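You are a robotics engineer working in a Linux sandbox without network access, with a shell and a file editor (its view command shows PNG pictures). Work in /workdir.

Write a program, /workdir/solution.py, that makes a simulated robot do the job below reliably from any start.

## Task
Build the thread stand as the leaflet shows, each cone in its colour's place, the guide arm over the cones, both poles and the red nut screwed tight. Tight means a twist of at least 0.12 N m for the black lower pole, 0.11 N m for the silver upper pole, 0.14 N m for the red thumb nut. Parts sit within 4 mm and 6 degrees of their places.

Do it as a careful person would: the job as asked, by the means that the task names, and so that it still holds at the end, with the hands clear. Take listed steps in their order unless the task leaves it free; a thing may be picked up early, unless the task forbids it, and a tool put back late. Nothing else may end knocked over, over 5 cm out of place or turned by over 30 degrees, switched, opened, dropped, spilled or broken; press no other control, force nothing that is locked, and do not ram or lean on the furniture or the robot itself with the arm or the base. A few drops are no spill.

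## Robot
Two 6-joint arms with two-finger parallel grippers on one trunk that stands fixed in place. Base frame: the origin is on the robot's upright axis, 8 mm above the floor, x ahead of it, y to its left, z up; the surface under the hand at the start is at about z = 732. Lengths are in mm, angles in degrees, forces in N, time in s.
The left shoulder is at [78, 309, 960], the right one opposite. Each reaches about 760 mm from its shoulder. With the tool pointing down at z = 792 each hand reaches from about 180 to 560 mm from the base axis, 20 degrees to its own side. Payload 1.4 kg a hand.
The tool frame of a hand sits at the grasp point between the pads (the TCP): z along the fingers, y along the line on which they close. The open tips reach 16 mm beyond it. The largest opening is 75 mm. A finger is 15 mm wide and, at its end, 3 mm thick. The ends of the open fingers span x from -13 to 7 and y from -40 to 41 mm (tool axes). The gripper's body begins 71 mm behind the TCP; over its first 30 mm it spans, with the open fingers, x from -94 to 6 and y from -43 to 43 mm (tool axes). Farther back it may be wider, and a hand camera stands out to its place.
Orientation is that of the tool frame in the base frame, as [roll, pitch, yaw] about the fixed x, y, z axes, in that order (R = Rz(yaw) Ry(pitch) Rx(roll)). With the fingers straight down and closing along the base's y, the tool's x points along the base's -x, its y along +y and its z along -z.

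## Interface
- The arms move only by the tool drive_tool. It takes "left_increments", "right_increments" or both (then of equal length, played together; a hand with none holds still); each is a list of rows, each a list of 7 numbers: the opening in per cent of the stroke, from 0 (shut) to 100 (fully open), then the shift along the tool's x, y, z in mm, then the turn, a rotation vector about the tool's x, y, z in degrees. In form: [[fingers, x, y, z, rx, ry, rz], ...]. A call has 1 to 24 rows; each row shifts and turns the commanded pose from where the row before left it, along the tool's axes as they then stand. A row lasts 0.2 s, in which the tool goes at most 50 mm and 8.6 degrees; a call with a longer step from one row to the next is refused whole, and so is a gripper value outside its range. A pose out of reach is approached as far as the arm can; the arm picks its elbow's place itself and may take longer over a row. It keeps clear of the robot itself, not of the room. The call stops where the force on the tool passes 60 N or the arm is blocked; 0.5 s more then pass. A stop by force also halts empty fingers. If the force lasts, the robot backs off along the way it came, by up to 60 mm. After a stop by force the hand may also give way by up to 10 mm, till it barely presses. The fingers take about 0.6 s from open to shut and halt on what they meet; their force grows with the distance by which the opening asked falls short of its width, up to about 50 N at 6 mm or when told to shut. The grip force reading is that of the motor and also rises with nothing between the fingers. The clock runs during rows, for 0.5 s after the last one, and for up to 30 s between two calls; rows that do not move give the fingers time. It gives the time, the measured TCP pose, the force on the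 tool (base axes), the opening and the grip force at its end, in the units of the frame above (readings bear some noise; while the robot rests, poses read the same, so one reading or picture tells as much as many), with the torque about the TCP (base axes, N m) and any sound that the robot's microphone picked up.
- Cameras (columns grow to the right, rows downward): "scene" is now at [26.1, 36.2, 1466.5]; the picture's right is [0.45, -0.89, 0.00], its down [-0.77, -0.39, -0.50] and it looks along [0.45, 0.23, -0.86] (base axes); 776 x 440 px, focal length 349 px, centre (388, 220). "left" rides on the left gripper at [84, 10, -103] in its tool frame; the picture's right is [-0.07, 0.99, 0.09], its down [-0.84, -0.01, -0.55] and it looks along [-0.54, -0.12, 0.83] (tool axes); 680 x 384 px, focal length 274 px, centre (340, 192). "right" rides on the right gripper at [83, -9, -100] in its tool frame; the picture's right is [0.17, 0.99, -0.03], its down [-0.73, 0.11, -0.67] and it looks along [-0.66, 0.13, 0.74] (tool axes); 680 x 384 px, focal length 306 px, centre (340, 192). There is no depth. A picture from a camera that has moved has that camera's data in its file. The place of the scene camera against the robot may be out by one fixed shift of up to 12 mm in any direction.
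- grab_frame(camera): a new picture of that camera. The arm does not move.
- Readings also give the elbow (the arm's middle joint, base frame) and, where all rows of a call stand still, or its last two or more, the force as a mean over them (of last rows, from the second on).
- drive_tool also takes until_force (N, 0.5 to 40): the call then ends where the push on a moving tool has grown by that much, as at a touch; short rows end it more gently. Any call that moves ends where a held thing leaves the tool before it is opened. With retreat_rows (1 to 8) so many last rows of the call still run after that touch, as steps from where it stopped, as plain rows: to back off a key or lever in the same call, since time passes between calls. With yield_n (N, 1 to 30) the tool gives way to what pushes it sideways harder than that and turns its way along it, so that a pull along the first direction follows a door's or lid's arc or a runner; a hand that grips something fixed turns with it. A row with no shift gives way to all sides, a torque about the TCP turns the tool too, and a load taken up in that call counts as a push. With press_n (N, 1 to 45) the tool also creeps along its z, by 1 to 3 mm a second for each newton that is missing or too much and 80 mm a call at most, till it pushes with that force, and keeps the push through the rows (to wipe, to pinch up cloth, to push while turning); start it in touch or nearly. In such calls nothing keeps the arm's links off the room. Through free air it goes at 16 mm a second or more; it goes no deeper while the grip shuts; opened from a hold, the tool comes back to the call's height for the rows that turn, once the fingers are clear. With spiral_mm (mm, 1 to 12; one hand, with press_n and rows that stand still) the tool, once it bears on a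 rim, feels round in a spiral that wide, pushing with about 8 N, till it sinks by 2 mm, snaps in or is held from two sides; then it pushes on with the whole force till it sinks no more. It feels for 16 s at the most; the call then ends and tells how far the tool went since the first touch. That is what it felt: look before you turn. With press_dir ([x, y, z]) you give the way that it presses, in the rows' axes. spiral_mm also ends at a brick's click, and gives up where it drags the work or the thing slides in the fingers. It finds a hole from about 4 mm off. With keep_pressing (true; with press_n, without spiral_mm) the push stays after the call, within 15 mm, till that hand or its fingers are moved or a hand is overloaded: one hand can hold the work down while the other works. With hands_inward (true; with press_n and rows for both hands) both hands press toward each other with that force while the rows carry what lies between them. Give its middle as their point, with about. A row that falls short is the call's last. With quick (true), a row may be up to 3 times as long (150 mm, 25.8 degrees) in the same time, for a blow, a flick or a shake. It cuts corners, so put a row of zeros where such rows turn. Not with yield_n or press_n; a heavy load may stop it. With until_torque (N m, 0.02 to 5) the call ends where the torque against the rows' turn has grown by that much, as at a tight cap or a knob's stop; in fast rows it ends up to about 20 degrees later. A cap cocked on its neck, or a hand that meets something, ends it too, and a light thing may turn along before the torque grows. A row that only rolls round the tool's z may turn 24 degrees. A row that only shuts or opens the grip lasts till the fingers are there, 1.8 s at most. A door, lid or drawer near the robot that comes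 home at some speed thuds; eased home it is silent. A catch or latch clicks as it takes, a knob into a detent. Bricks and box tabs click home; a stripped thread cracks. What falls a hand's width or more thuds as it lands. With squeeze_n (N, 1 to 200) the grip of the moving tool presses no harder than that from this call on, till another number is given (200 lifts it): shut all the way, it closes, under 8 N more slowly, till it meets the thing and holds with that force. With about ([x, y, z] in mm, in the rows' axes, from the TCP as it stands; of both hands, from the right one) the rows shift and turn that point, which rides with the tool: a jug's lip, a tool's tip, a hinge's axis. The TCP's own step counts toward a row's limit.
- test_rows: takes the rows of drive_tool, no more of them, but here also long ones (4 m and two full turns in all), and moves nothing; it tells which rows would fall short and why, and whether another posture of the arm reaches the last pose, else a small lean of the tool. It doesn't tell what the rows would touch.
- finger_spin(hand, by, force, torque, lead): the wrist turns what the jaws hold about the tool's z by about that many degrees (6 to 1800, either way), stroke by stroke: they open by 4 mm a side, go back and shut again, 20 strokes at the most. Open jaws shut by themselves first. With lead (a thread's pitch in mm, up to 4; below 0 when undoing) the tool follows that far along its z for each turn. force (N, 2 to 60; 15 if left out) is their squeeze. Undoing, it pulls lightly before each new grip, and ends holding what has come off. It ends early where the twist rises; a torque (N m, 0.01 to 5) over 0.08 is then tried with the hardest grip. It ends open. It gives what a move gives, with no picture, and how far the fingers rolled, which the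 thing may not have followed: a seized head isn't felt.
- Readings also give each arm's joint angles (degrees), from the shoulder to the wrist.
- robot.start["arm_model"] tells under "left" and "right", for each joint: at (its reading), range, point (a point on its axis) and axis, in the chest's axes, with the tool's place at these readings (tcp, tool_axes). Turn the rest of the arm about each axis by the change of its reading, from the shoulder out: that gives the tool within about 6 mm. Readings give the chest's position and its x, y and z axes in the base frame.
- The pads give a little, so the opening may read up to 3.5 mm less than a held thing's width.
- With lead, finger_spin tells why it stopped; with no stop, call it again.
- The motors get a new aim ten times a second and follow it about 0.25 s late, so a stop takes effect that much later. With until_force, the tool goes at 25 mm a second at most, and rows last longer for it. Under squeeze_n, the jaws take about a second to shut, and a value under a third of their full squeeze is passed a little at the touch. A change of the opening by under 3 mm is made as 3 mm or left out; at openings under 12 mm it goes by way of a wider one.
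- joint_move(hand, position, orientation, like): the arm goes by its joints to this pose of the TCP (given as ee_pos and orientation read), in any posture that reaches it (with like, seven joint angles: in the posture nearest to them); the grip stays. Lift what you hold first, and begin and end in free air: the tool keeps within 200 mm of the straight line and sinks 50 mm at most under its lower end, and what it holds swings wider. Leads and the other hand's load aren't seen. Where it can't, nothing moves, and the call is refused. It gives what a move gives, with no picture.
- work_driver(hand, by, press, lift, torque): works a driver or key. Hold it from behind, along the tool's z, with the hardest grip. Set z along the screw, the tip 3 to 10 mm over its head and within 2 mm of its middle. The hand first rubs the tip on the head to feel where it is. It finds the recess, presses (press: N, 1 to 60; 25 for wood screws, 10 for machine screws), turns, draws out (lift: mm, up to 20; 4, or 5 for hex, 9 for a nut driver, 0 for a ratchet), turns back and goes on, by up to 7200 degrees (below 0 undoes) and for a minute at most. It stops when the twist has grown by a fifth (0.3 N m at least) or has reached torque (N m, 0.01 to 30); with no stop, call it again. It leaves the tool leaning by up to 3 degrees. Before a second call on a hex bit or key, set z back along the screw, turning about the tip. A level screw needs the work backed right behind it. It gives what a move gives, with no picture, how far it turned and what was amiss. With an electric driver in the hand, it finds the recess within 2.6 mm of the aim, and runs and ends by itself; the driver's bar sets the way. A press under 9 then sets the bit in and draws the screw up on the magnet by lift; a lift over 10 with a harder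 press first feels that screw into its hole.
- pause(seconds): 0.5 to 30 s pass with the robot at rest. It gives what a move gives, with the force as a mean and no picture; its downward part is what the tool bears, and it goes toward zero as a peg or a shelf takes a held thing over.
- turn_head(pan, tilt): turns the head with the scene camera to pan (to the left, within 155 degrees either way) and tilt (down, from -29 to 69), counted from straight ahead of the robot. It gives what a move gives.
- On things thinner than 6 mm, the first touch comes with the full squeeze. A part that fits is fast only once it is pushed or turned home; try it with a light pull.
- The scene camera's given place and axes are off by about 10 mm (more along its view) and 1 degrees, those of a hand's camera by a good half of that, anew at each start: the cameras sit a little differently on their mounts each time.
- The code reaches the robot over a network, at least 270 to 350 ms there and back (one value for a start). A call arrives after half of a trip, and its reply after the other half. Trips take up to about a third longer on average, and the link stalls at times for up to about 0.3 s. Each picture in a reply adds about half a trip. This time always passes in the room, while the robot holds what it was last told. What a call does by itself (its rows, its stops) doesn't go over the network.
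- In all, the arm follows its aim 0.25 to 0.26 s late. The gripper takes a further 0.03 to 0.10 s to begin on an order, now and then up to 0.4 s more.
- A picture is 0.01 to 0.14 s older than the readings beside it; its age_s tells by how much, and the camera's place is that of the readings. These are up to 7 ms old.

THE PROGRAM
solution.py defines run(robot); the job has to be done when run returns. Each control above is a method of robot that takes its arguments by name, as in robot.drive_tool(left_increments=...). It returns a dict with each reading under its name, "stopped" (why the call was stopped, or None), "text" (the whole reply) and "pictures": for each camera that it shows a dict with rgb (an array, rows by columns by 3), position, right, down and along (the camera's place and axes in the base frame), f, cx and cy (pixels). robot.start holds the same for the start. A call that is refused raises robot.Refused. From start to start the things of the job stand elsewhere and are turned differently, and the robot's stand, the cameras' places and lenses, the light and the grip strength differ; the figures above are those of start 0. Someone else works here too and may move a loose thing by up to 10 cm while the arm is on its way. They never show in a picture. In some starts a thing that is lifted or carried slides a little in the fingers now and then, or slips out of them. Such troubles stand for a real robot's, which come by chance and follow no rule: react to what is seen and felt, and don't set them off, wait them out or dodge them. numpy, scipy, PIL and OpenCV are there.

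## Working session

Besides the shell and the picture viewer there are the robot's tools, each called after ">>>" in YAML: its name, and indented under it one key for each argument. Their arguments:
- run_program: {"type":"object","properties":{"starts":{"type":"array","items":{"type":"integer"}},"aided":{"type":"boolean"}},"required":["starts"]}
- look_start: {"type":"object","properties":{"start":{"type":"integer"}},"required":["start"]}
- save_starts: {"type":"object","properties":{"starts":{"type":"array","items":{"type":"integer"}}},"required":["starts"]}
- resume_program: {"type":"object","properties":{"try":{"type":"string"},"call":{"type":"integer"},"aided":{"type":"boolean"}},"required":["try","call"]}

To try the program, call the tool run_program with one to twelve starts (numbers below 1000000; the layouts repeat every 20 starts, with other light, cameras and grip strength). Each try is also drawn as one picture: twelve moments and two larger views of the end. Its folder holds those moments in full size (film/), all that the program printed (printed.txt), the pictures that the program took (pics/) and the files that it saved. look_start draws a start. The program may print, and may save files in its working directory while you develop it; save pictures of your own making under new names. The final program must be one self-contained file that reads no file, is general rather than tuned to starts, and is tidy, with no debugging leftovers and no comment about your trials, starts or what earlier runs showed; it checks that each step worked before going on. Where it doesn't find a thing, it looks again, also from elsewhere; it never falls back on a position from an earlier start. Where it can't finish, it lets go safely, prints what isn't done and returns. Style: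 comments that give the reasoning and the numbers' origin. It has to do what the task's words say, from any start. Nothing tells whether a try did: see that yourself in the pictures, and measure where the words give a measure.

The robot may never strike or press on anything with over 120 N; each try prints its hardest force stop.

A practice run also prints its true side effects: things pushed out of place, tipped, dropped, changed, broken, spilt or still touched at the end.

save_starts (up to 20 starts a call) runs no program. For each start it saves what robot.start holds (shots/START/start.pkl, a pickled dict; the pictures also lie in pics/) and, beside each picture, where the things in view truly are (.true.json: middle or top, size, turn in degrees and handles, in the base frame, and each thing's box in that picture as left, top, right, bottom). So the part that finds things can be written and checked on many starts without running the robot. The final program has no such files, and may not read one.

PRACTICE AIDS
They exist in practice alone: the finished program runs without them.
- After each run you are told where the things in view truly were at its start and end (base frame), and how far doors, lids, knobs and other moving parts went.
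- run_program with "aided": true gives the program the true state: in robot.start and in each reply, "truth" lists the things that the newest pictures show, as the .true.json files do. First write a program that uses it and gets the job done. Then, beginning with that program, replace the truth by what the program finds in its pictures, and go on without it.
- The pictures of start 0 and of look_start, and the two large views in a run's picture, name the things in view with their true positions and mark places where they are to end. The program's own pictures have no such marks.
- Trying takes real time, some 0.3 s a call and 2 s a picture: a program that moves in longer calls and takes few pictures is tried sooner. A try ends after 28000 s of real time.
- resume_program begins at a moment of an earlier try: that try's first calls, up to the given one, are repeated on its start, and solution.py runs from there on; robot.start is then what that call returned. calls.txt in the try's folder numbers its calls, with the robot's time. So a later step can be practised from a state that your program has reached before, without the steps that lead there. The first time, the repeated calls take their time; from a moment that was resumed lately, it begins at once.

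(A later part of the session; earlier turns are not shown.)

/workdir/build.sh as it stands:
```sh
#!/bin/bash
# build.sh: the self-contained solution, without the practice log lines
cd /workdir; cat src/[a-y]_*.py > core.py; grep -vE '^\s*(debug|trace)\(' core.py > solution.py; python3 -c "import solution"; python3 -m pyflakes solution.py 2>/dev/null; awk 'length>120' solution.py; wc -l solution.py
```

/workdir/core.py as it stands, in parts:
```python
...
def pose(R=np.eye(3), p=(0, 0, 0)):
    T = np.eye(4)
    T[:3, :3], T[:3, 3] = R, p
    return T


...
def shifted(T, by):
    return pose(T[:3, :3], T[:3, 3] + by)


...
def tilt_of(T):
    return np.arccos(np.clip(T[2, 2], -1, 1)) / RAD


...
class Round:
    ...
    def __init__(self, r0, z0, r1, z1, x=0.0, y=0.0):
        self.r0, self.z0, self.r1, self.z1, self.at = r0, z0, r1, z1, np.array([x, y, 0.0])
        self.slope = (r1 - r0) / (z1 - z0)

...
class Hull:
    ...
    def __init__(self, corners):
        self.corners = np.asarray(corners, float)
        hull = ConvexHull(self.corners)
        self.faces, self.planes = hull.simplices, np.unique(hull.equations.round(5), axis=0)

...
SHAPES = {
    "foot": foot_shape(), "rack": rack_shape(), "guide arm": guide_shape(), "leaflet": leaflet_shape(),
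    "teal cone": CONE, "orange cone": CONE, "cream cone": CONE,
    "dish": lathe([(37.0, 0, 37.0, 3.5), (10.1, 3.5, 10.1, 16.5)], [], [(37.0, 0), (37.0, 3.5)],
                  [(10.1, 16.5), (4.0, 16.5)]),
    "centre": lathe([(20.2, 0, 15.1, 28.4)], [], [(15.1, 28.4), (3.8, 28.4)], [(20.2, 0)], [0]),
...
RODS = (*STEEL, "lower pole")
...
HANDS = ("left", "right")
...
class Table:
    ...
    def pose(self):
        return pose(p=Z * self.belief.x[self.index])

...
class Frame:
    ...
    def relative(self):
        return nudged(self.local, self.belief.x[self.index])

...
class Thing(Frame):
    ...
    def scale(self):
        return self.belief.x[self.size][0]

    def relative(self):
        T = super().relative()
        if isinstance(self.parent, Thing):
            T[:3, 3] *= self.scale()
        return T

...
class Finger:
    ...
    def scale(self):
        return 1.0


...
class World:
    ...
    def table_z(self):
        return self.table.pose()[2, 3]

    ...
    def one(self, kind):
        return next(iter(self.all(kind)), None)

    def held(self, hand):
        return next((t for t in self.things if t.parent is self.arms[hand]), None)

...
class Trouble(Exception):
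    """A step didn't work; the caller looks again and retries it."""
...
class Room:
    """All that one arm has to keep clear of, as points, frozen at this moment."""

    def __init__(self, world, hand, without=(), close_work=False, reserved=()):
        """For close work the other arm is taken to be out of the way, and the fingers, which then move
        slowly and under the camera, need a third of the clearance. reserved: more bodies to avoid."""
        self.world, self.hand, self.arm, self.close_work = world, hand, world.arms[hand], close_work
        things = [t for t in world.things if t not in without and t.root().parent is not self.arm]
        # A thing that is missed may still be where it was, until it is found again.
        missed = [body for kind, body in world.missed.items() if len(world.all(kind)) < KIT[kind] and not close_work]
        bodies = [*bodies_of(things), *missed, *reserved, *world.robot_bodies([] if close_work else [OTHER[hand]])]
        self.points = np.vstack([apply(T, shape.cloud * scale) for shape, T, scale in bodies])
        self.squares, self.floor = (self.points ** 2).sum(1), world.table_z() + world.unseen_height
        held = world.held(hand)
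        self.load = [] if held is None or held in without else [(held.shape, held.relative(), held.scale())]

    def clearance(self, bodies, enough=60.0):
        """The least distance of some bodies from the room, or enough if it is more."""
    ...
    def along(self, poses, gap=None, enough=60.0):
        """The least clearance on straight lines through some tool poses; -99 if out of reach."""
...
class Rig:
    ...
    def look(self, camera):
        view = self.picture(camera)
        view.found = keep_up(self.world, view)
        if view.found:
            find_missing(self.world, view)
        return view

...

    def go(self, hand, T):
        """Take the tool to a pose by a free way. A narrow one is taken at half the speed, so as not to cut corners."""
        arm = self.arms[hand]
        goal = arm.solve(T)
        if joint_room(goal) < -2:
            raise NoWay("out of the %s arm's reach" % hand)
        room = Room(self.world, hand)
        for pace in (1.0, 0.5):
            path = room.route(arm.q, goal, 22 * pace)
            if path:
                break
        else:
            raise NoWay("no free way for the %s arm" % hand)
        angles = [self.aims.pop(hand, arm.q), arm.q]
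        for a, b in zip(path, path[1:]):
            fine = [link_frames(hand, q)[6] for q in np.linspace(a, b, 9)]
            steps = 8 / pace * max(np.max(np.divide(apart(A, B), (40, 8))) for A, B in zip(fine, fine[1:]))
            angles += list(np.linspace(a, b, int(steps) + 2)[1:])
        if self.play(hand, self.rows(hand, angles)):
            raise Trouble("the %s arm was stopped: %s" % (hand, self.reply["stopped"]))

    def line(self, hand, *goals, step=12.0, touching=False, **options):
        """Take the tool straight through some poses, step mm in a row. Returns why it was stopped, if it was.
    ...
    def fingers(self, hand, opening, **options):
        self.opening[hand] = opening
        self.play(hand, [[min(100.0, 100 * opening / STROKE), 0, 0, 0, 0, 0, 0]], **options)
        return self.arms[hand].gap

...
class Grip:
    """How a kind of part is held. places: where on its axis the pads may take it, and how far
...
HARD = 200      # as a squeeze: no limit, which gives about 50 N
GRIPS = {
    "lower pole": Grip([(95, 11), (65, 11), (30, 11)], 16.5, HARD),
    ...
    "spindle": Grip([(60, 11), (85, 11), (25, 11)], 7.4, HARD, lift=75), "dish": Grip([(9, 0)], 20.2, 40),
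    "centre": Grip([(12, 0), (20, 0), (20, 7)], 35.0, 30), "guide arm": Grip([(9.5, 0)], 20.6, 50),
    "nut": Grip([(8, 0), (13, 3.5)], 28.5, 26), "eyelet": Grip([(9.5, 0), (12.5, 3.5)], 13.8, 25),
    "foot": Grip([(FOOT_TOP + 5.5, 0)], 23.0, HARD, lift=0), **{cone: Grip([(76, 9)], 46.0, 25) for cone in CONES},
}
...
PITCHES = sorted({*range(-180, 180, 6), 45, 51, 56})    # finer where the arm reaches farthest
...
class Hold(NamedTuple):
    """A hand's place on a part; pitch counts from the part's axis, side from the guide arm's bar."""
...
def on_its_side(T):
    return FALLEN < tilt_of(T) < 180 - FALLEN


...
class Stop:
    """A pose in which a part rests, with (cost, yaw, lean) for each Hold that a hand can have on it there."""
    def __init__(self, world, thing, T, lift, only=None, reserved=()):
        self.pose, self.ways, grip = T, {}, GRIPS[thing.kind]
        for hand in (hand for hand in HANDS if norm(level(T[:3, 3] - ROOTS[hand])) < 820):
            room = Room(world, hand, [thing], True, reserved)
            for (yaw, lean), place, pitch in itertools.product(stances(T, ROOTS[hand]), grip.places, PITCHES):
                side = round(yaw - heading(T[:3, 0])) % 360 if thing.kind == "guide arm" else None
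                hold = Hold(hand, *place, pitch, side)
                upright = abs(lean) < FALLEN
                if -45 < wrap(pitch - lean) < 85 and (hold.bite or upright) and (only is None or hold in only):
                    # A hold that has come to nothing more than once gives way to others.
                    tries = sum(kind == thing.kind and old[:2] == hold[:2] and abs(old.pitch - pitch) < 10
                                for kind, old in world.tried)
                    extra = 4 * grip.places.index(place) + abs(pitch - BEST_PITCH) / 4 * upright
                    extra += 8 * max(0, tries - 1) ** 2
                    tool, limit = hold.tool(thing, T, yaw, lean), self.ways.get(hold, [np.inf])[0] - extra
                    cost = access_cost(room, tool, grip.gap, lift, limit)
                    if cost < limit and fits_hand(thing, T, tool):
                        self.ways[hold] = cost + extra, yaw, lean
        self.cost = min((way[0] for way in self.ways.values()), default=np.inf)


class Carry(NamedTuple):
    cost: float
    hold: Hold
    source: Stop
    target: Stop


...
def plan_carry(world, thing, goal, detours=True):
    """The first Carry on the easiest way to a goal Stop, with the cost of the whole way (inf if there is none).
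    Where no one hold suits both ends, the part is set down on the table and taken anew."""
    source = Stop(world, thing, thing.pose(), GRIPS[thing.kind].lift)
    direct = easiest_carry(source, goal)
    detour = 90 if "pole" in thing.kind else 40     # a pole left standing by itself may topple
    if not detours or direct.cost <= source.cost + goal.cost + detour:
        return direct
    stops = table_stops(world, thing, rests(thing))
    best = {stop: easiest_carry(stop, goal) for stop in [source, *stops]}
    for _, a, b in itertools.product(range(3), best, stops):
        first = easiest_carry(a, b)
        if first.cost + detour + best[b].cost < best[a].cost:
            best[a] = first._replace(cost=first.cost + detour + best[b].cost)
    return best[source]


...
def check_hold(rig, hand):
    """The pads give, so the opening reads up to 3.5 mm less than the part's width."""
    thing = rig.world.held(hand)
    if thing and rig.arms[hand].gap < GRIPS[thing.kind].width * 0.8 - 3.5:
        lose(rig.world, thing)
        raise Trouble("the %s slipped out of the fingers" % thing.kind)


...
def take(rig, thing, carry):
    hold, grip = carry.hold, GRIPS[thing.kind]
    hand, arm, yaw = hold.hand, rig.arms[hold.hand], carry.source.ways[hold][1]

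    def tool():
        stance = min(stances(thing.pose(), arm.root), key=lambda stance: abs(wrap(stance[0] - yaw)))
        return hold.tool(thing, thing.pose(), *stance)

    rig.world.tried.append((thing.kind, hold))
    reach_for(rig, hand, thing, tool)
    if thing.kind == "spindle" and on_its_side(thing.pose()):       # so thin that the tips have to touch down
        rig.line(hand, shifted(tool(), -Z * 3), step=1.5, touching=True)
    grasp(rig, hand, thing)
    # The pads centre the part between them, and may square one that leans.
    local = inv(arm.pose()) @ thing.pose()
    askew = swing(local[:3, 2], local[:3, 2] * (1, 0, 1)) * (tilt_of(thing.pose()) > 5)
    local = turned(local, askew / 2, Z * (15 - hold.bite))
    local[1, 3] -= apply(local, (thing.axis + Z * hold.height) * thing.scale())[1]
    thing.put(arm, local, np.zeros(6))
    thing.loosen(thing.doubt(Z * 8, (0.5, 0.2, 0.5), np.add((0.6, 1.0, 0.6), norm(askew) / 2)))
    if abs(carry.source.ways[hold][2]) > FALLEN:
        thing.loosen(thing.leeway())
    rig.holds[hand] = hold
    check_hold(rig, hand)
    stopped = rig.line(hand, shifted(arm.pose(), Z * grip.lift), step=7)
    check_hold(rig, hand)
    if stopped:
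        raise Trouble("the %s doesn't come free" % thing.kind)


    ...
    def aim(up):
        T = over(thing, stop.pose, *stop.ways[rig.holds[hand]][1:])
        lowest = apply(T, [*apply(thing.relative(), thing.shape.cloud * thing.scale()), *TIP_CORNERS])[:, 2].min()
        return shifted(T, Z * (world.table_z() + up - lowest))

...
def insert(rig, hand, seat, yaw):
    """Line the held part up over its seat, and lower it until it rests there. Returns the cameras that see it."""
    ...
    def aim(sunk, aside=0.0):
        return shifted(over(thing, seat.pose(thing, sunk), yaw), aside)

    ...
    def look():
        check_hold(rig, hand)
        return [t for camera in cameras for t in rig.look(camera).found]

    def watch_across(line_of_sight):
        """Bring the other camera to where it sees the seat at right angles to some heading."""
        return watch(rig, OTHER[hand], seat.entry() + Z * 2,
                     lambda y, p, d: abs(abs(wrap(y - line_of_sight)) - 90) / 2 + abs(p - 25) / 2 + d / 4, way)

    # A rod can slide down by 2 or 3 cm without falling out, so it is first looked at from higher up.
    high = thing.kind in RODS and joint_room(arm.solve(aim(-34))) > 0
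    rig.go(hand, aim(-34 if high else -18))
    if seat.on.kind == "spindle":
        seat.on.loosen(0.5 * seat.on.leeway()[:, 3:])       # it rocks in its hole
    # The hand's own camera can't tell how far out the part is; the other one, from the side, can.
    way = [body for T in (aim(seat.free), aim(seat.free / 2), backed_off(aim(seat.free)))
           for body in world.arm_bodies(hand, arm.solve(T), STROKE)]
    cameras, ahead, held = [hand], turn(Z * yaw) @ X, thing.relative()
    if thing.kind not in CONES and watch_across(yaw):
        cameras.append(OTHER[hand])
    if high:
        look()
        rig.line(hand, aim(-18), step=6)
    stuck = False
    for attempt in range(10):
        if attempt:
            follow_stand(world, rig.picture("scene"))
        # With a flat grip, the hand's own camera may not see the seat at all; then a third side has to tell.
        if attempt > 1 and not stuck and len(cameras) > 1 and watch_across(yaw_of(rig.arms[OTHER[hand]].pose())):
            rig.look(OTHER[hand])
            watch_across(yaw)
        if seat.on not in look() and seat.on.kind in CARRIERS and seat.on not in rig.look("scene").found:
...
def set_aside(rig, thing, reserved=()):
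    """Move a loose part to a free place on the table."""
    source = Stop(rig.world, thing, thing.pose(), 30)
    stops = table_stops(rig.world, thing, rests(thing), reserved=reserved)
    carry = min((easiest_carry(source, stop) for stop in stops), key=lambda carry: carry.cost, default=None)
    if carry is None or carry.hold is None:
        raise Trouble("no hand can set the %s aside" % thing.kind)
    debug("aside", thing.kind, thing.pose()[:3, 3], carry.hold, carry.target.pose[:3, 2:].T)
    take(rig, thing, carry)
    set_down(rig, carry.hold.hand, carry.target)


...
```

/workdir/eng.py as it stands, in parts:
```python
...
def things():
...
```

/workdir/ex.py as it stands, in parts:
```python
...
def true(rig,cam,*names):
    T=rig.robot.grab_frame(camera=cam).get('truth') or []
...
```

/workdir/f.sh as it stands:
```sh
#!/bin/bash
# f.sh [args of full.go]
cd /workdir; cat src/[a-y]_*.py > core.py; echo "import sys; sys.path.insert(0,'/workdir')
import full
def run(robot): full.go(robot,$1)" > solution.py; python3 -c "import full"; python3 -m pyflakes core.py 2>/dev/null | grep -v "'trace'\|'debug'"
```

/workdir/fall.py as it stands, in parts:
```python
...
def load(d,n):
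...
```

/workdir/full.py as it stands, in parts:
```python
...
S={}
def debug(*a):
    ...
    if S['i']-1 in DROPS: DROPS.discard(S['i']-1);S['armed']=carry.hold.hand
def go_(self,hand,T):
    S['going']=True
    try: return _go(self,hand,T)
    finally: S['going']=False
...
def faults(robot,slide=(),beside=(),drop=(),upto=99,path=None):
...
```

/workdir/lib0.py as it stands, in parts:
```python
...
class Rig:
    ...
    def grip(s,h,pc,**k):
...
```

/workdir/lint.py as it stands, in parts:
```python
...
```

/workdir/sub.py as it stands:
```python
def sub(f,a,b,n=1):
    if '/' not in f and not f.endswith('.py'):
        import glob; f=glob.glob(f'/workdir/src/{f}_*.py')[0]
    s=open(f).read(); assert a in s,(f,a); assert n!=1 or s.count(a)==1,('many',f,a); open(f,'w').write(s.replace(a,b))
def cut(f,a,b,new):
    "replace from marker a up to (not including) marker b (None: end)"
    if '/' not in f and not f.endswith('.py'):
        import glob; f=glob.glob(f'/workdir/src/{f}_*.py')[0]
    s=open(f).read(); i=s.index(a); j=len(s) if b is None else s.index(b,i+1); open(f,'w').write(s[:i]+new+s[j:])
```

View /workdir/m.png

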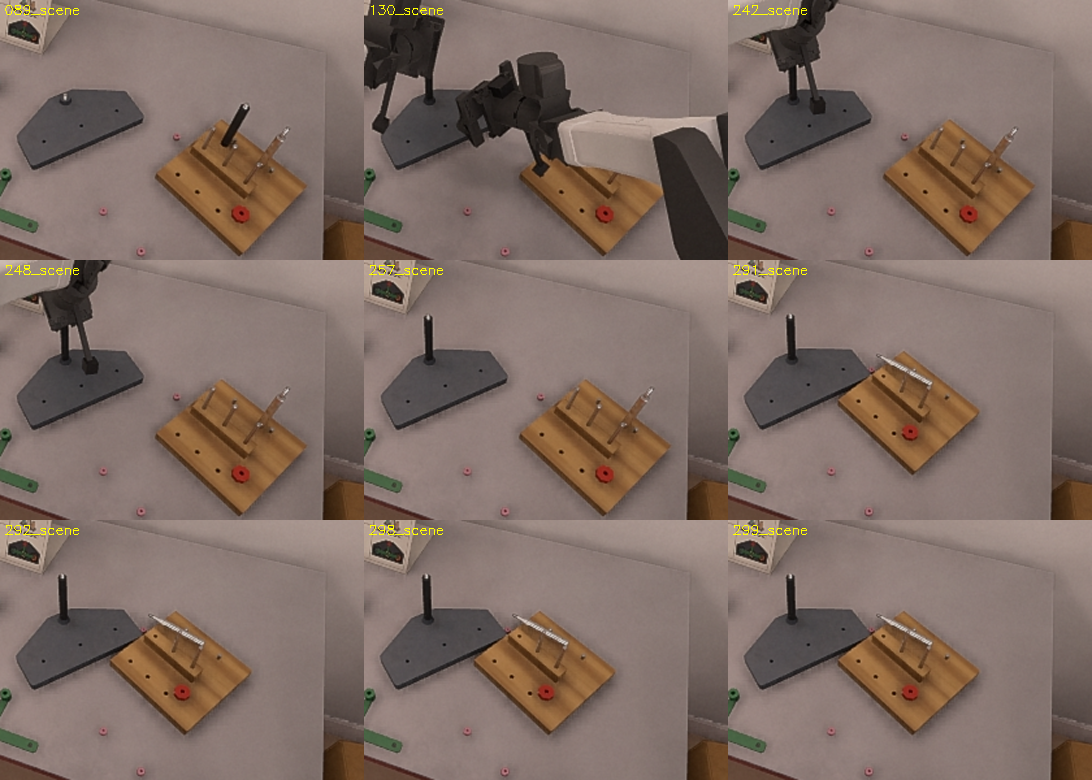

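```bash
cd /workdir && P=runs/045_start579/pics; sed -n 250,292p runs/045_start579/calls.txt | cut -c1-90 | tr '\n' ';'; python3 mont.py m.png 3 0.8 $P/261_left.png $P/263_left.png $P/265_left.png $P/277_left.png $P/278_right.png $P/284_left.png; cat $P/265_left.json | head -c 900; cat runs/045_start579/printed.txt
```

```text
250 459.0 s drive_tool;251 464.3 s drive_tool;252 470.1 s drive_tool;253 471.1 s drive_tool;254 471.4 s grab_frame;255 472.8 s grab_frame;256 480.7 s drive_tool;257 482.3 s drive_tool;258 482.6 s grab_frame;259 488.6 s drive_tool;260 490.0 s drive_tool;261 490.3 s grab_frame;262 491.0 s grab_frame;263 499.1 s drive_tool;264 500.5 s drive_tool;265 500.8 s grab_frame;266 502.5 s drive_tool;267 503.5 s drive_tool;268 505.1 s drive_tool;269 506.1 s drive_tool;270 507.3 s drive_tool;271 512.1 s grab_frame;272 517.5 s grab_frame;273 524.7 s drive_tool;274 530.4 s drive_tool;275 532.0 s drive_tool;276 532.2 s grab_frame;277 533.0 s grab_frame;278 537.8 s drive_tool;279 538.1 s grab_frame;280 541.0 s drive_tool;281 541.4 s grab_frame;282 543.5 s drive_tool;283 543.8 s grab_frame;284 552.3 s drive_tool;285 553.3 s drive_tool;286 559.0 s drive_tool;287 560.0 s drive_tool;288 560.3 s grab_frame;289 562.4 s drive_tool;290 562.7 s grab_frame;291 566.1 s drive_tool;292 566.4 s grab_frame;{"position": [428.7, -12.2, 848.8], "right": [0.7067, 0.7072, -0.0218], "down": [0.1382, -0.1078, 0.9846], "along": [0.6939, -0.6988, -0.1739], "f": 323.9, "cx": 340.0, "cy": 192.0, "age_s": 0.023}Trying again: the left hand is blocked
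Trying again: the seat of the spindle is out of reach
Trying again: the seat of the spindle is out of reach
Trying again: no free way for the left arm
Trying again: the upper pole slipped out of the fingers
Trying again: no hand can bring the eyelet to its seat
Trying again: no hand can bring the eyelet to its seat
Trying again: no hand can bring the eyelet to its seat
Trying again: no hand can bring the eyelet to its seat
Trying again: no hand can bring the eyelet to its seat
Trying again: no hand can bring the eyelet to its seat
Trying again: no hand can bring the eyelet to its seat
Stopped: no hand can bring the eyelet to its seat. Not done: the eyelets, the last check.
```

View /workdir/m.png

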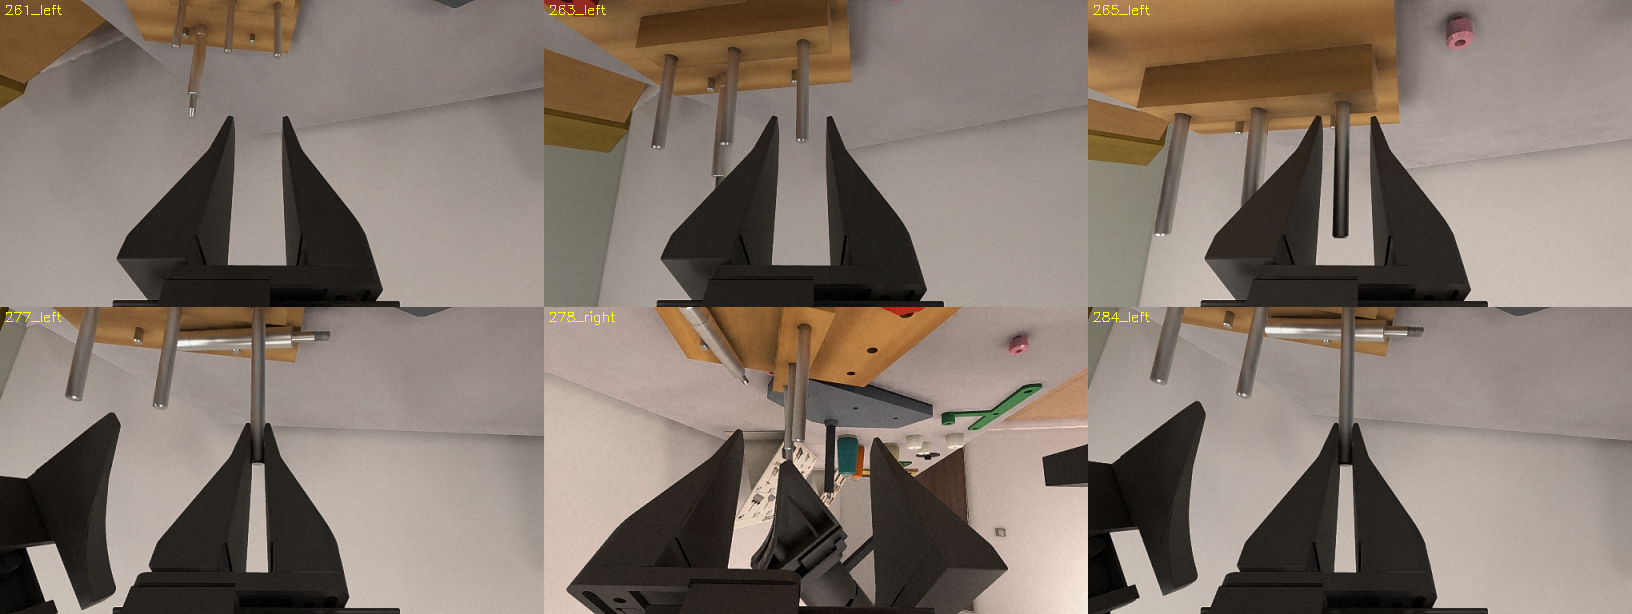

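```bash
cd /workdir && cat > p2.py <<'E'
from sub import *
sub('f','''    def __init__(self, world, hand, without=(), close_work=False, reserved=()):''','''    def __init__(self, world, hand, without=(), close_work=False, reserved=(), slid=0.0):''')
sub('f','''need a third of the clearance. reserved: more bodies to avoid."""''','''need a third of the clearance. reserved: more bodies to avoid.
        slid: how far the arm's load may have slid down its axis unseen."""''')
sub('f','''        self.load = [] if held is None or held in without else [(held.shape, held.relative(), held.scale())]
''','''        self.load = [(held.shape, held.relative() @ pose(p=-Z * by), held.scale())
                     for by in {0.0, slid} if held and held not in without]
''')
sub('f','''    def go(self, hand, T):''','''    def go(self, hand, T, slid=0.0):''')
sub('f','''        room = Room(self.world, hand)
''','''        room = Room(self.world, hand, slid=slid)
''')
cut('h','GRIPS = {','    "centre": Grip(','''# A rod that slips on its way up sinks back into the rack, and may then be held by its very top. Its lift allows
# for that: a spindle stands 38 mm deep and can slide by 48 mm, a pole sits on a 10 mm peg and can slide by 33 mm.
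GRIPS = {
    "lower pole": Grip([(95, 11), (65, 11), (30, 11)], 16.5, HARD, lift=62),
    "upper pole": Grip([(70, 11), (45, 11), (22, 11)], 15.0, HARD, lift=62),
    "spindle": Grip([(60, 11), (85, 11), (25, 11)], 7.4, HARD, lift=100), "dish": Grip([(9, 0)], 20.2, 40),
''')
sub('h','''23.0, HARD, lift=0), **''','''23.0, HARD), **''')
sub('h','''        self.pose, self.ways, grip = T, {}, GRIPS[thing.kind]''','''        self.pose, self.lift, self.ways, grip = T, lift, {}, GRIPS[thing.kind]''')
sub('h','''class Carry(NamedTuple):''','''def present_stop(world, thing):
    """Where a part is now. A lying rod has nothing to be drawn out of."""
    T, lift = thing.pose(), GRIPS[thing.kind].lift
    return Stop(world, thing, T, min(lift, 45) if on_its_side(T) else lift)


class Carry(NamedTuple):''')
sub('h','''    source = Stop(world, thing, thing.pose(), GRIPS[thing.kind].lift)''','''    source = present_stop(world, thing)''')
sub('j','''    source = Stop(rig.world, thing, thing.pose(), 30)''','''    source = present_stop(rig.world, thing)''')
sub('i','''Z * grip.lift), step=7)
    check_hold(rig, hand)
    if stopped:
        raise Trouble("the %s doesn't come free" % thing.kind)
''','''Z * carry.source.lift), step=7)
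    check_hold(rig, hand)
    if stopped:
        raise Trouble("the %s doesn't come free" % thing.kind)
    if thing.kind in RODS:
        rig.look(hand)      # to see how far it has slid
''')
cut('i','    # A rod can slide down by 2 or 3 cm','    if seat.on.kind == "spindle":','''    # A rod can slide down by 4 cm without falling out, so it is first looked at from higher up.
    heights = [up for up in (55, 34) if thing.kind in RODS and Room(world, hand).along([aim(-up), aim(-18)]) > 0] + [18]
    rig.go(hand, aim(-heights[0]), 0 if on_its_side(thing.pose()) else heights[0] - 18)
''')
sub('i','''    if high:
        look()
        rig.line(hand, aim(-18), step=6)
''','''    for up in heights[1:]:
        look()
        rig.line(hand, aim(-up), step=6)
''')
sub('full.py','''def go_(self,hand,T):
    S['going']=True
    try: return _go(self,hand,T)''','''def go_(self,hand,T,*a):
    S['going']=True
    try: return _go(self,hand,T,*a)''')
open('full.py','a').write('''# rods only; in the steps SINK the rod is held higher than believed, as after a slip during the lift
def rods(robot,sink=(),upto=10,path=None):
    _fr=core.fit_row;_t=core.take;_ch=core.check_hold;sink=set(sink)
    core.fit_row=lambda rig,seats:_fr(rig,seats) if seats and seats[0].kind=='spindle' else []
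    def t(rig,thing,carry):
        if S['i']-1 in sink and tilt_of(thing.pose())<5:
            sink.discard(S['i']-1);top=thing.shape.solids[0].z1*thing.scale()-carry.hold.height*thing.scale()
            s=top-np.random.default_rng(rig.robot.n).uniform(2,14)
            def ch(rig,hand):
                core.check_hold=_ch;a=rig.arms[hand];rig.fingers(hand,a.gap+7);rig.line(hand,shifted(a.pose(),Z*s),step=7);rig.fingers(hand,0)
                carry.source.lift-=s;debug('!! SINK %.0f'%s)
            core.check_hold=ch
        try: _t(rig,thing,carry)
        finally: core.check_hold=_ch
    core.take=t
    faults(robot,upto=upto,path=path)
''')
E
python3 p2.py; ./f.sh; grep -n "\.lift\|lift" src/*.py | cut -c1-140; cat > p.py <<'E'
import sys;sys.path.insert(0,'/workdir')
import full,core,json,glob,pickle
from core import *
n,rig,res=pickle.load(open('runs/042_start555/d/ck_68.pkl','rb'));w=rig.world
for t in w.things: t.shape=SHAPES[t.kind]
T={k:w.one(k) for k in RODS};w.things=[w.one('leaflet')];w.things[0].local=shifted(w.things[0].local,X*500)
for s in range(20):
    seen={}
    for f in glob.glob(f'shots/{s}/pics/*.true.json'):
        d=json.load(open(f));d=d if isinstance(d,list) else d['things']
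        for t in d:
            for k in RODS:
                if k in t['name']: seen[(k,*t['centre'])]=1
    out=[]
    for k,*c in seen:
        P=pose(p=[c[0],c[1],w.table_z()+(7.5 if k=='spindle' else 21)]);r=[]
        only={Hold(h,*GRIPS[k].places[0],p) for h in HANDS for p in PITCHES}
        for lift in ((75,100) if k=='spindle' else (30,62)):
            st=Stop(w,T[k],P,lift,only);r.append(st.ways)
        out.append('%s %d/%d %+.0f'%(k[0],len(r[0]),len(r[1]),max([r[1][h][0]-r[0][h][0] for h in r[1] if 30<h.pitch<75],default=99)))
    print(s,*out,sep=' | ',flush=True)
E
time python3 p.py
```

```text
src/e_find.py:191:        lift = apply(rest, shape.middle * scale)[2]
src/e_find.py:192:        drawn = paint(view, [(shape, shifted(rest, resting_place(world, view, kind, middle, lift)), scale)])
src/e_find.py:207:        results.append((best, shifted(rest, resting_place(world, view, kind, uv, lift))))
src/e_find.py:673:            # The nut lifts its drooping bar. A fit that is off by the bar's thickness still matches half its edges.
src/f_motion.py:85:            """Between the ends, with the shoulder leaning back, which lifts the hand and draws it in."""
src/h_plan.py:9:    behind their tips (low parts get the very tips); lift: what frees it from where it stands."""
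src/h_plan.py:11:    def __init__(self, places, width, squeeze, lift=30.0):
src/h_plan.py:12:        self.places, self.width, self.squeeze, self.lift = places, width, squeeze, lift
src/h_plan.py:17:# A rod that slips on its way up sinks back into the rack, and may then be held by its very top. Its lift allows
src/h_plan.py:20:    "lower pole": Grip([(95, 11), (65, 11), (30, 11)], 16.5, HARD, lift=62),
src/h_plan.py:21:    "upper pole": Grip([(70, 11), (45, 11), (22, 11)], 15.0, HARD, lift=62),
src/h_plan.py:22:    "spindle": Grip([(60, 11), (85, 11), (25, 11)], 7.4, HARD, lift=100), "dish": Grip([(9, 0)], 20.2, 40),
src/h_plan.py:78:def access_cost(room, T, gap, lift, limit=np.inf):
src/h_plan.py:81:    arm, poses = room.arm, [backed_off(T), T, shifted(T, Z * lift)]
src/h_plan.py:119:    def __init__(self, world, thing, T, lift, only=None, reserved=()):
src/h_plan.py:120:        self.pose, self.lift, self.ways, grip = T, lift, {}, GRIPS[thing.kind]
src/h_plan.py:134:                    cost = access_cost(room, tool, grip.gap, lift, limit)
src/h_plan.py:142:    T, lift = thing.pose(), GRIPS[thing.kind].lift
src/h_plan.py:143:    return Stop(world, thing, T, min(lift, 45) if on_its_side(T) else lift)
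src/i_skills.py:91:    stopped = rig.line(hand, shifted(arm.pose(), Z * carry.source.lift), step=7)Traceback (most recent call last):
  File "/workdir/p.py", line 21, in <module>
    print(s,*out,sep=' | ',flush=True)
    ~~~~~^^^^^^^^^^^^^^^^^^^^^^^^^^^^^
TypeError: <lambda>() got an unexpected keyword argument 'sep'

real	0m4.446s
user	0m4.368s
sys	0m0.024s
```

```bash
cd /workdir && sed -i 's/^from core import \*/from core import *\nfrom builtins import print/' p.py && time python3 p.py
```

```text
0 | s 34/32 +0 | s 33/32 +0 | s 31/30 +0
1 | s 34/33 +0 | s 33/31 +0 | s 30/29 +11
2 | s 35/34 +0 | s 33/33 +15 | s 31/29 +4
3 | s 32/30 +0 | s 32/31 +0 | s 31/30 +4
4 | s 32/31 +0 | s 29/28 +1 | s 25/25 +0
5 | s 32/32 +12 | s 29/29 +10 | s 26/25 +0 | l 30/29 +0
6 | s 33/31 +0 | s 33/32 +0 | s 32/32 +11
7 | s 34/33 +0 | s 33/32 +0 | s 31/31 +13
8 | s 32/32 +0 | s 31/30 +0 | s 29/28 +2
9 | s 32/32 +10 | s 29/28 +3 | s 25/25 +7
10 | s 34/33 +0 | s 33/33 +3 | s 32/32 +6
11 | s 34/34 +0 | s 33/32 +0 | s 31/30 +5
12 | s 35/34 +0 | s 34/33 +0 | s 32/32 +0
13 | s 36/33 +0 | s 34/34 +0 | s 33/33 +5 | l 26/26 +10
14 | s 34/34 +0 | s 33/32 +0 | s 31/30 +2 | l 28/27 +0
15 | s 32/31 +0 | s 31/30 +7 | s 29/28 +3
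16 | s 32/31 +0 | s 29/28 +0 | s 25/25 +0
17 | s 35/32 +0 | s 34/34 +0 | s 33/32 +0
18 | s 32/32 +6 | s 30/29 +0 | s 27/26 +0
19 | s 32/29 +13 | s 33/32 +0 | s 32/32 +4
real	1m31.557s
user	1m31.400s
sys	0m0.052s
```

```bash
cd /workdir && ./f.sh; sed -i "s#full.go(robot,)#full.rods(robot,(4,6,8,9))#" solution.py; cat solution.py
```

```text
import sys; sys.path.insert(0,'/workdir')
import full
def run(robot): full.rods(robot,(4,6,8,9))
```

>>> run_program:
  starts: [579,555,561,564]

```text
start 579: the program ran to its end; ended at 776 s after 460 calls; force stops 0; side effects: none; picture: runs/046_start579/film.png
truly, at the start (base frame, mm): steel spindle middle [519.0, -103.0, 802.0], turned -3.0 degrees; black cone dish middle [361.0, 664.0, 750.0], turned -102.0 degrees; white cone centre middle [393.0, 487.0, 756.0], turned 83.0 degrees; teal thread cone middle [584.0, 381.0, 795.0], turned -135.0 degrees; steel spindle middle [492.0, -143.0, 802.0], turned 81.0 degrees; black cone dish middle [508.0, 627.0, 750.0], turned 48.0 degrees; white cone centre middle [332.0, 412.0, 756.0], turned 69.0 degrees; cream thread cone middle [483.0, 488.0, 795.0], turned -46.0 degrees; steel spindle middle [465.0, -183.0, 802.0], turned -13.0 degrees; black cone dish middle [627.0, 657.0, 750.0], turned 119.0 degrees; white cone centre middle [421.0, 408.0, 756.0], turned -96.0 degrees; orange thread cone middle [580.0, 475.0, 795.0], turned -75.0 degrees; green guide arm middle [339.0, 258.0, 751.0], turned -95.0 degrees; pink thread eyelet middle [355.0, 55.0, 748.0], turned -7.0 degrees; pink thread eyelet middle [300.0, -26.0, 748.0], turned -60.0 degrees; black lower pole middle [558.0, -146.0, 829.0], turned 103.0 degrees
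truly, at the end (base frame, mm): steel spindle middle [582.0, 81.0, 798.0], turned 14.0 degrees; black cone dish middle [361.0, 664.0, 750.0], turned -102.0 degrees; white cone centre middle [393.0, 487.0, 756.0], turned 83.0 degrees; teal thread cone middle [584.0, 381.0, 795.0], turned -135.0 degrees; steel spindle middle [523.0, 143.0, 798.0], turned 108.0 degrees; black cone dish middle [508.0, 627.0, 750.0], turned 48.0 degrees; white cone centre middle [332.0, 412.0, 756.0], turned 69.0 degrees; cream thread cone middle [483.0, 488.0, 795.0], turned -46.0 degrees; steel spindle middle [465.0, 205.0, 798.0], turned 24.0 degrees; black cone dish middle [627.0, 657.0, 750.0], turned 119.0 degrees; white cone centre middle [421.0, 408.0, 756.0], turned -96.0 degrees; orange thread cone middle [580.0, 475.0, 795.0], turned -75.0 degrees; green guide arm middle [339.0, 258.0, 751.0], turned -95.0 degrees; pink thread eyelet middle [355.0, 55.0, 748.0], turned -7.0 degrees; pink thread eyelet middle [300.0, -26.0, 748.0], turned -60.0 degrees; black lower pole middle [578.0, 194.0, 837.0], turned -23.0 degrees

start 555: the program ran to its end; ended at 802 s after 442 calls; force stops 0; side effects: none; picture: runs/046_start555/film.png
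truly, at the start (base frame, mm): steel spindle middle [500.0, -165.0, 810.0], turned -109.0 degrees; black cone dish middle [540.0, 399.0, 757.0], turned -123.0 degrees; white cone centre middle [415.0, 352.0, 763.0], turned 101.0 degrees; teal thread cone middle [401.0, 579.0, 802.0], turned 87.0 degrees; steel spindle middle [478.0, -209.0, 810.0], turned -40.0 degrees; black cone dish middle [504.0, 548.0, 757.0], turned -85.0 degrees; white cone centre middle [639.0, 342.0, 763.0], turned -108.0 degrees; orange thread cone middle [627.0, 649.0, 802.0], turned -81.0 degrees; steel spindle middle [456.0, -252.0, 810.0], turned -169.0 degrees; black cone dish middle [623.0, 522.0, 757.0], turned -100.0 degrees; white cone centre middle [675.0, -25.0, 763.0], turned -13.0 degrees; cream thread cone middle [395.0, 449.0, 802.0], turned 155.0 degrees; green guide arm middle [387.0, 153.0, 758.0], turned -95.0 degrees; pink thread eyelet middle [383.0, -31.0, 755.0], turned 106.0 degrees; pink thread eyelet middle [666.0, -161.0, 755.0], turned 121.0 degrees; pink thread eyelet middle [538.0, -133.0, 755.0], turned 84.0 degrees
truly, at the end (base frame, mm): steel spindle middle [589.0, 197.0, 806.0], turned -73.0 degrees; black cone dish middle [540.0, 399.0, 757.0], turned -123.0 degrees; white cone centre middle [415.0, 352.0, 763.0], turned 101.0 degrees; teal thread cone middle [401.0, 579.0, 802.0], turned 87.0 degrees; steel spindle middle [525.0, 37.0, 806.0], turned -24.0 degrees; black cone dish middle [504.0, 548.0, 757.0], turned -85.0 degrees; white cone centre middle [639.0, 342.0, 763.0], turned -108.0 degrees; orange thread cone middle [627.0, 649.0, 802.0], turned -81.0 degrees; steel spindle middle [558.0, 117.0, 806.0], turned -135.0 degrees; black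 cone dish middle [623.0, 522.0, 757.0], turned -100.0 degrees; white cone centre middle [675.0, -25.0, 763.0], turned -13.0 degrees; cream thread cone middle [395.0, 449.0, 802.0], turned 155.0 degrees; green guide arm middle [387.0, 153.0, 758.0], turned -95.0 degrees; pink thread eyelet middle [383.0, -31.0, 755.0], turned 106.0 degrees; pink thread eyelet middle [666.0, -161.0, 755.0], turned 121.0 degrees; pink thread eyelet middle [538.0, -133.0, 755.0], turned 84.0 degrees

start 561: the program ran to its end; ended at 763 s after 411 calls; force stops 0; side effects: none; picture: runs/046_start561/film.png
truly, at the start (base frame, mm): steel spindle middle [485.0, -87.0, 792.0], turned -9.0 degrees; black cone dish middle [287.0, 704.0, 741.0], turned -115.0 degrees; white cone centre middle [353.0, 371.0, 747.0], turned 149.0 degrees; teal thread cone middle [276.0, 382.0, 784.0], turned -53.0 degrees; steel spindle middle [505.0, -130.0, 792.0], turned 1.0 degrees; black cone dish middle [494.0, 706.0, 741.0], turned 12.0 degrees; white cone centre middle [666.0, 202.0, 747.0], turned -164.0 degrees; cream thread cone middle [464.0, 428.0, 784.0], turned 108.0 degrees; steel spindle middle [524.0, -173.0, 792.0], turned 74.0 degrees; black cone dish middle [469.0, 583.0, 741.0], turned -77.0 degrees; white cone centre middle [268.0, 522.0, 747.0], turned 1.0 degrees; orange thread cone middle [324.0, 460.0, 784.0], turned 92.0 degrees; green guide arm middle [329.0, 194.0, 742.0], turned 90.0 degrees; pink thread eyelet middle [591.0, 38.0, 739.0], turned -14.0 degrees; pink thread eyelet middle [369.0, 13.0, 739.0], turned -57.0 degrees; pink thread eyelet middle [316.0, -72.0, 739.0], turned -15.0 degrees
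truly, at the end (base frame, mm): steel spindle middle [514.0, 95.0, 788.0], turned 8.0 degrees; black cone dish middle [287.0, 704.0, 741.0], turned -115.0 degrees; white cone centre middle [353.0, 371.0, 747.0], turned 149.0 degrees; teal thread cone middle [276.0, 382.0, 784.0], turned -53.0 degrees; steel spindle middle [525.0, 177.0, 788.0], turned 29.0 degrees; black cone dish middle [494.0, 706.0, 741.0], turned 12.0 degrees; white cone centre middle [666.0, 202.0, 747.0], turned -164.0 degrees; cream thread cone middle [464.0, 428.0, 784.0], turned 108.0 degrees; steel spindle middle [537.0, 259.0, 788.0], turned 113.0 degrees; black cone dish middle [469.0, 583.0, 741.0], turned -77.0 degrees; white cone centre middle [268.0, 522.0, 747.0], turned 1.0 degrees; orange thread cone middle [324.0, 460.0, 784.0], turned 92.0 degrees; green guide arm middle [329.0, 194.0, 742.0], turned 90.0 degrees; pink thread eyelet middle [316.0, -72.0, 739.0], turned -15.0 degrees; black lower pole middle [597.0, 167.0, 825.0], turned 29.0 degrees; silver upper pole middle [597.0, 166.0, 946.0], turned 99.0 degrees

start 564: the program ran to its end; ended at 897 s after 509 calls; force stops 0; side effects: none; picture: runs/046_start564/film.png
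truly, at the start (base frame, mm): steel spindle middle [399.0, -240.0, 807.0], turned -29.0 degrees; black cone dish middle [308.0, 540.0, 756.0], turned -38.0 degrees; white cone centre middle [299.0, 299.0, 762.0], turned 81.0 degrees; teal thread cone middle [388.0, 320.0, 799.0], turned 150.0 degrees; steel spindle middle [397.0, -287.0, 807.0], turned -129.0 degrees; black cone dish middle [454.0, 442.0, 756.0], turned -139.0 degrees; white cone centre middle [390.0, 222.0, 762.0], turned -140.0 degrees; orange thread cone middle [290.0, 366.0, 799.0], turned -27.0 degrees; steel spindle middle [396.0, -334.0, 807.0], turned 7.0 degrees; black cone dish middle [606.0, 488.0, 756.0], turned -72.0 degrees; white cone centre middle [568.0, 202.0, 762.0], turned 105.0 degrees; cream thread cone middle [577.0, 273.0, 799.0], turned -62.0 degrees; green guide arm middle [258.0, 56.0, 757.0], turned -95.0 degrees; pink thread eyelet middle [257.0, -145.0, 755.0], turned 89.0 degrees; pink thread eyelet middle [305.0, -54.0, 755.0], turned 59.0 degrees; pink thread eyelet middle [533.0, -137.0, 755.0], turned -175.0 degrees
truly, at the end (base frame, mm): steel spindle middle [475.0, 29.0, 803.0], turned 5.0 degrees; black cone dish middle [308.0, 540.0, 756.0], turned -38.0 degrees; white cone centre middle [299.0, 299.0, 762.0], turned 81.0 degrees; teal thread cone middle [388.0, 320.0, 799.0], turned 150.0 degrees; steel spindle middle [494.0, -51.0, 803.0], turned -93.0 degrees; black cone dish middle [454.0, 442.0, 756.0], turned -139.0 degrees; white cone centre middle [390.0, 222.0, 762.0], turned -140.0 degrees; orange thread cone middle [290.0, 366.0, 799.0], turned -27.0 degrees; steel spindle middle [456.0, 109.0, 803.0], turned 43.0 degrees; black cone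 dish middle [606.0, 488.0, 756.0], turned -72.0 degrees; white cone centre middle [568.0, 202.0, 762.0], turned 105.0 degrees; cream thread cone middle [577.0, 273.0, 799.0], turned -62.0 degrees; green guide arm middle [258.0, 56.0, 757.0], turned -95.0 degrees; pink thread eyelet middle [257.0, -145.0, 755.0], turned 89.0 degrees; pink thread eyelet middle [533.0, -137.0, 755.0], turned -175.0 degrees; black lower pole middle [545.0, 46.0, 840.0], turned 112.0 degrees
```

```bash
cd /workdir && for s in 579 555 561 564; do echo "#### $s"; grep -E "!!|== done|twin|stud|slid|FAILED|refit rack|thud" runs/046_start$s/d/out.txt | cut -c1-110 | sed 's/real.*//' | tail -n +5 ; done
```

```text
#### 579
92 !! SINK 19
118 == done 4 fit_part lower pole t=203 
243 == done 5 screw lower pole t=414 
262 !! SINK 38
264 slid spindle 11 2.4
268 slid spindle 19 7.6
289 == done 6 fit_part spindle t=487 
360 == done 7 fit_part spindle t=598 
382 !! SINK 32
389 slid spindle 27 7.8
408 == done 8 fit_part spindle t=679 
427 !! SINK 19
437 slid upper pole 11 2.4
456 == done 9 fit_part upper pole t=763 
460 == done end t=775 
#### 555
119 !! SINK 11
145 == done 4 fit_part lower pole t=264 
237 == done 5 screw lower pole t=434 
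258 !! SINK 36
260 slid spindle 10 3.0
271 slid spindle 15 6.0
287 == done 6 fit_part spindle t=516 
332 == done 7 fit_part spindle t=598 
351 !! SINK 40
364 slid spindle 39 13.6
384 == done 8 fit_part spindle t=690 
403 !! SINK 24
409 slid upper pole 24 7.6
438 == done 9 fit_part upper pole t=788 
442 == done end t=802 
#### 561
89 !! SINK 12
113 == done 4 fit_part lower pole t=200 
221 == done 5 screw lower pole t=410 
241 !! SINK 31
243 slid spindle 32 10.8
268 == done 6 fit_part spindle t=490 
309 == done 7 fit_part spindle t=571 
333 !! SINK 34
335 slid spindle 30 11.0
361 == done 8 fit_part spindle t=667 
381 !! SINK 18
383 slid upper pole 19 4.6
394 slid upper pole 8 3.2
407 == done 9 fit_part upper pole t=748 
411 == done end t=762 
#### 564
129 !! SINK 20
135 slid lower pole 26 8.4
159 == done 4 fit_part lower pole t=274 
263 == done 5 screw lower pole t=481 
282 !! SINK 39
284 slid spindle 27 8.8
287 slid spindle 14 2.6
315 == done 6 fit_part spindle t=566 
362 == done 7 fit_part spindle t=651 
382 !! SINK 32
384 slid spindle 30 6.0
465 == done 8 fit_part spindle t=806 
483 !! SINK 21
485 slid upper pole 27 5.8
505 == done 9 fit_part upper pole t=884 
509 == done end t=896 
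```

```bash
cd /workdir && ./build.sh && python3 lint.py; rm -rf src_bak13; cp -r src src_bak13; P=runs/045_start578/pics; ls $P | grep png | sort -n | awk -F_ '$1>330 && $1<560' | sed 's/.png//; s/_left/l/; s/_right/r/; s/_scene/S/' | tr '\n' ' '
```

```text
3046 solution.py
unused globals []
unused {'grip'} in take 2413
331l 333r 343r 344l 347r 348l 352S 355r 357r 359r 370r 371l 373r 374l 376r 382r 383l 386r 387l 392S 395l 397l 399l 409l 410r 412l 421l 422r 425l 429S 433r 435r 439S 440S 444r 446r 450S 451S 455r 457r 459r 471r 472l 474r 481r 482l 485r 488S 491l 493l 495l 502l 503r 505l 513l 514r 517l 520S 524r 526r 528r 537r 538l 540r 549r 550l 553r 556S 559l 
```

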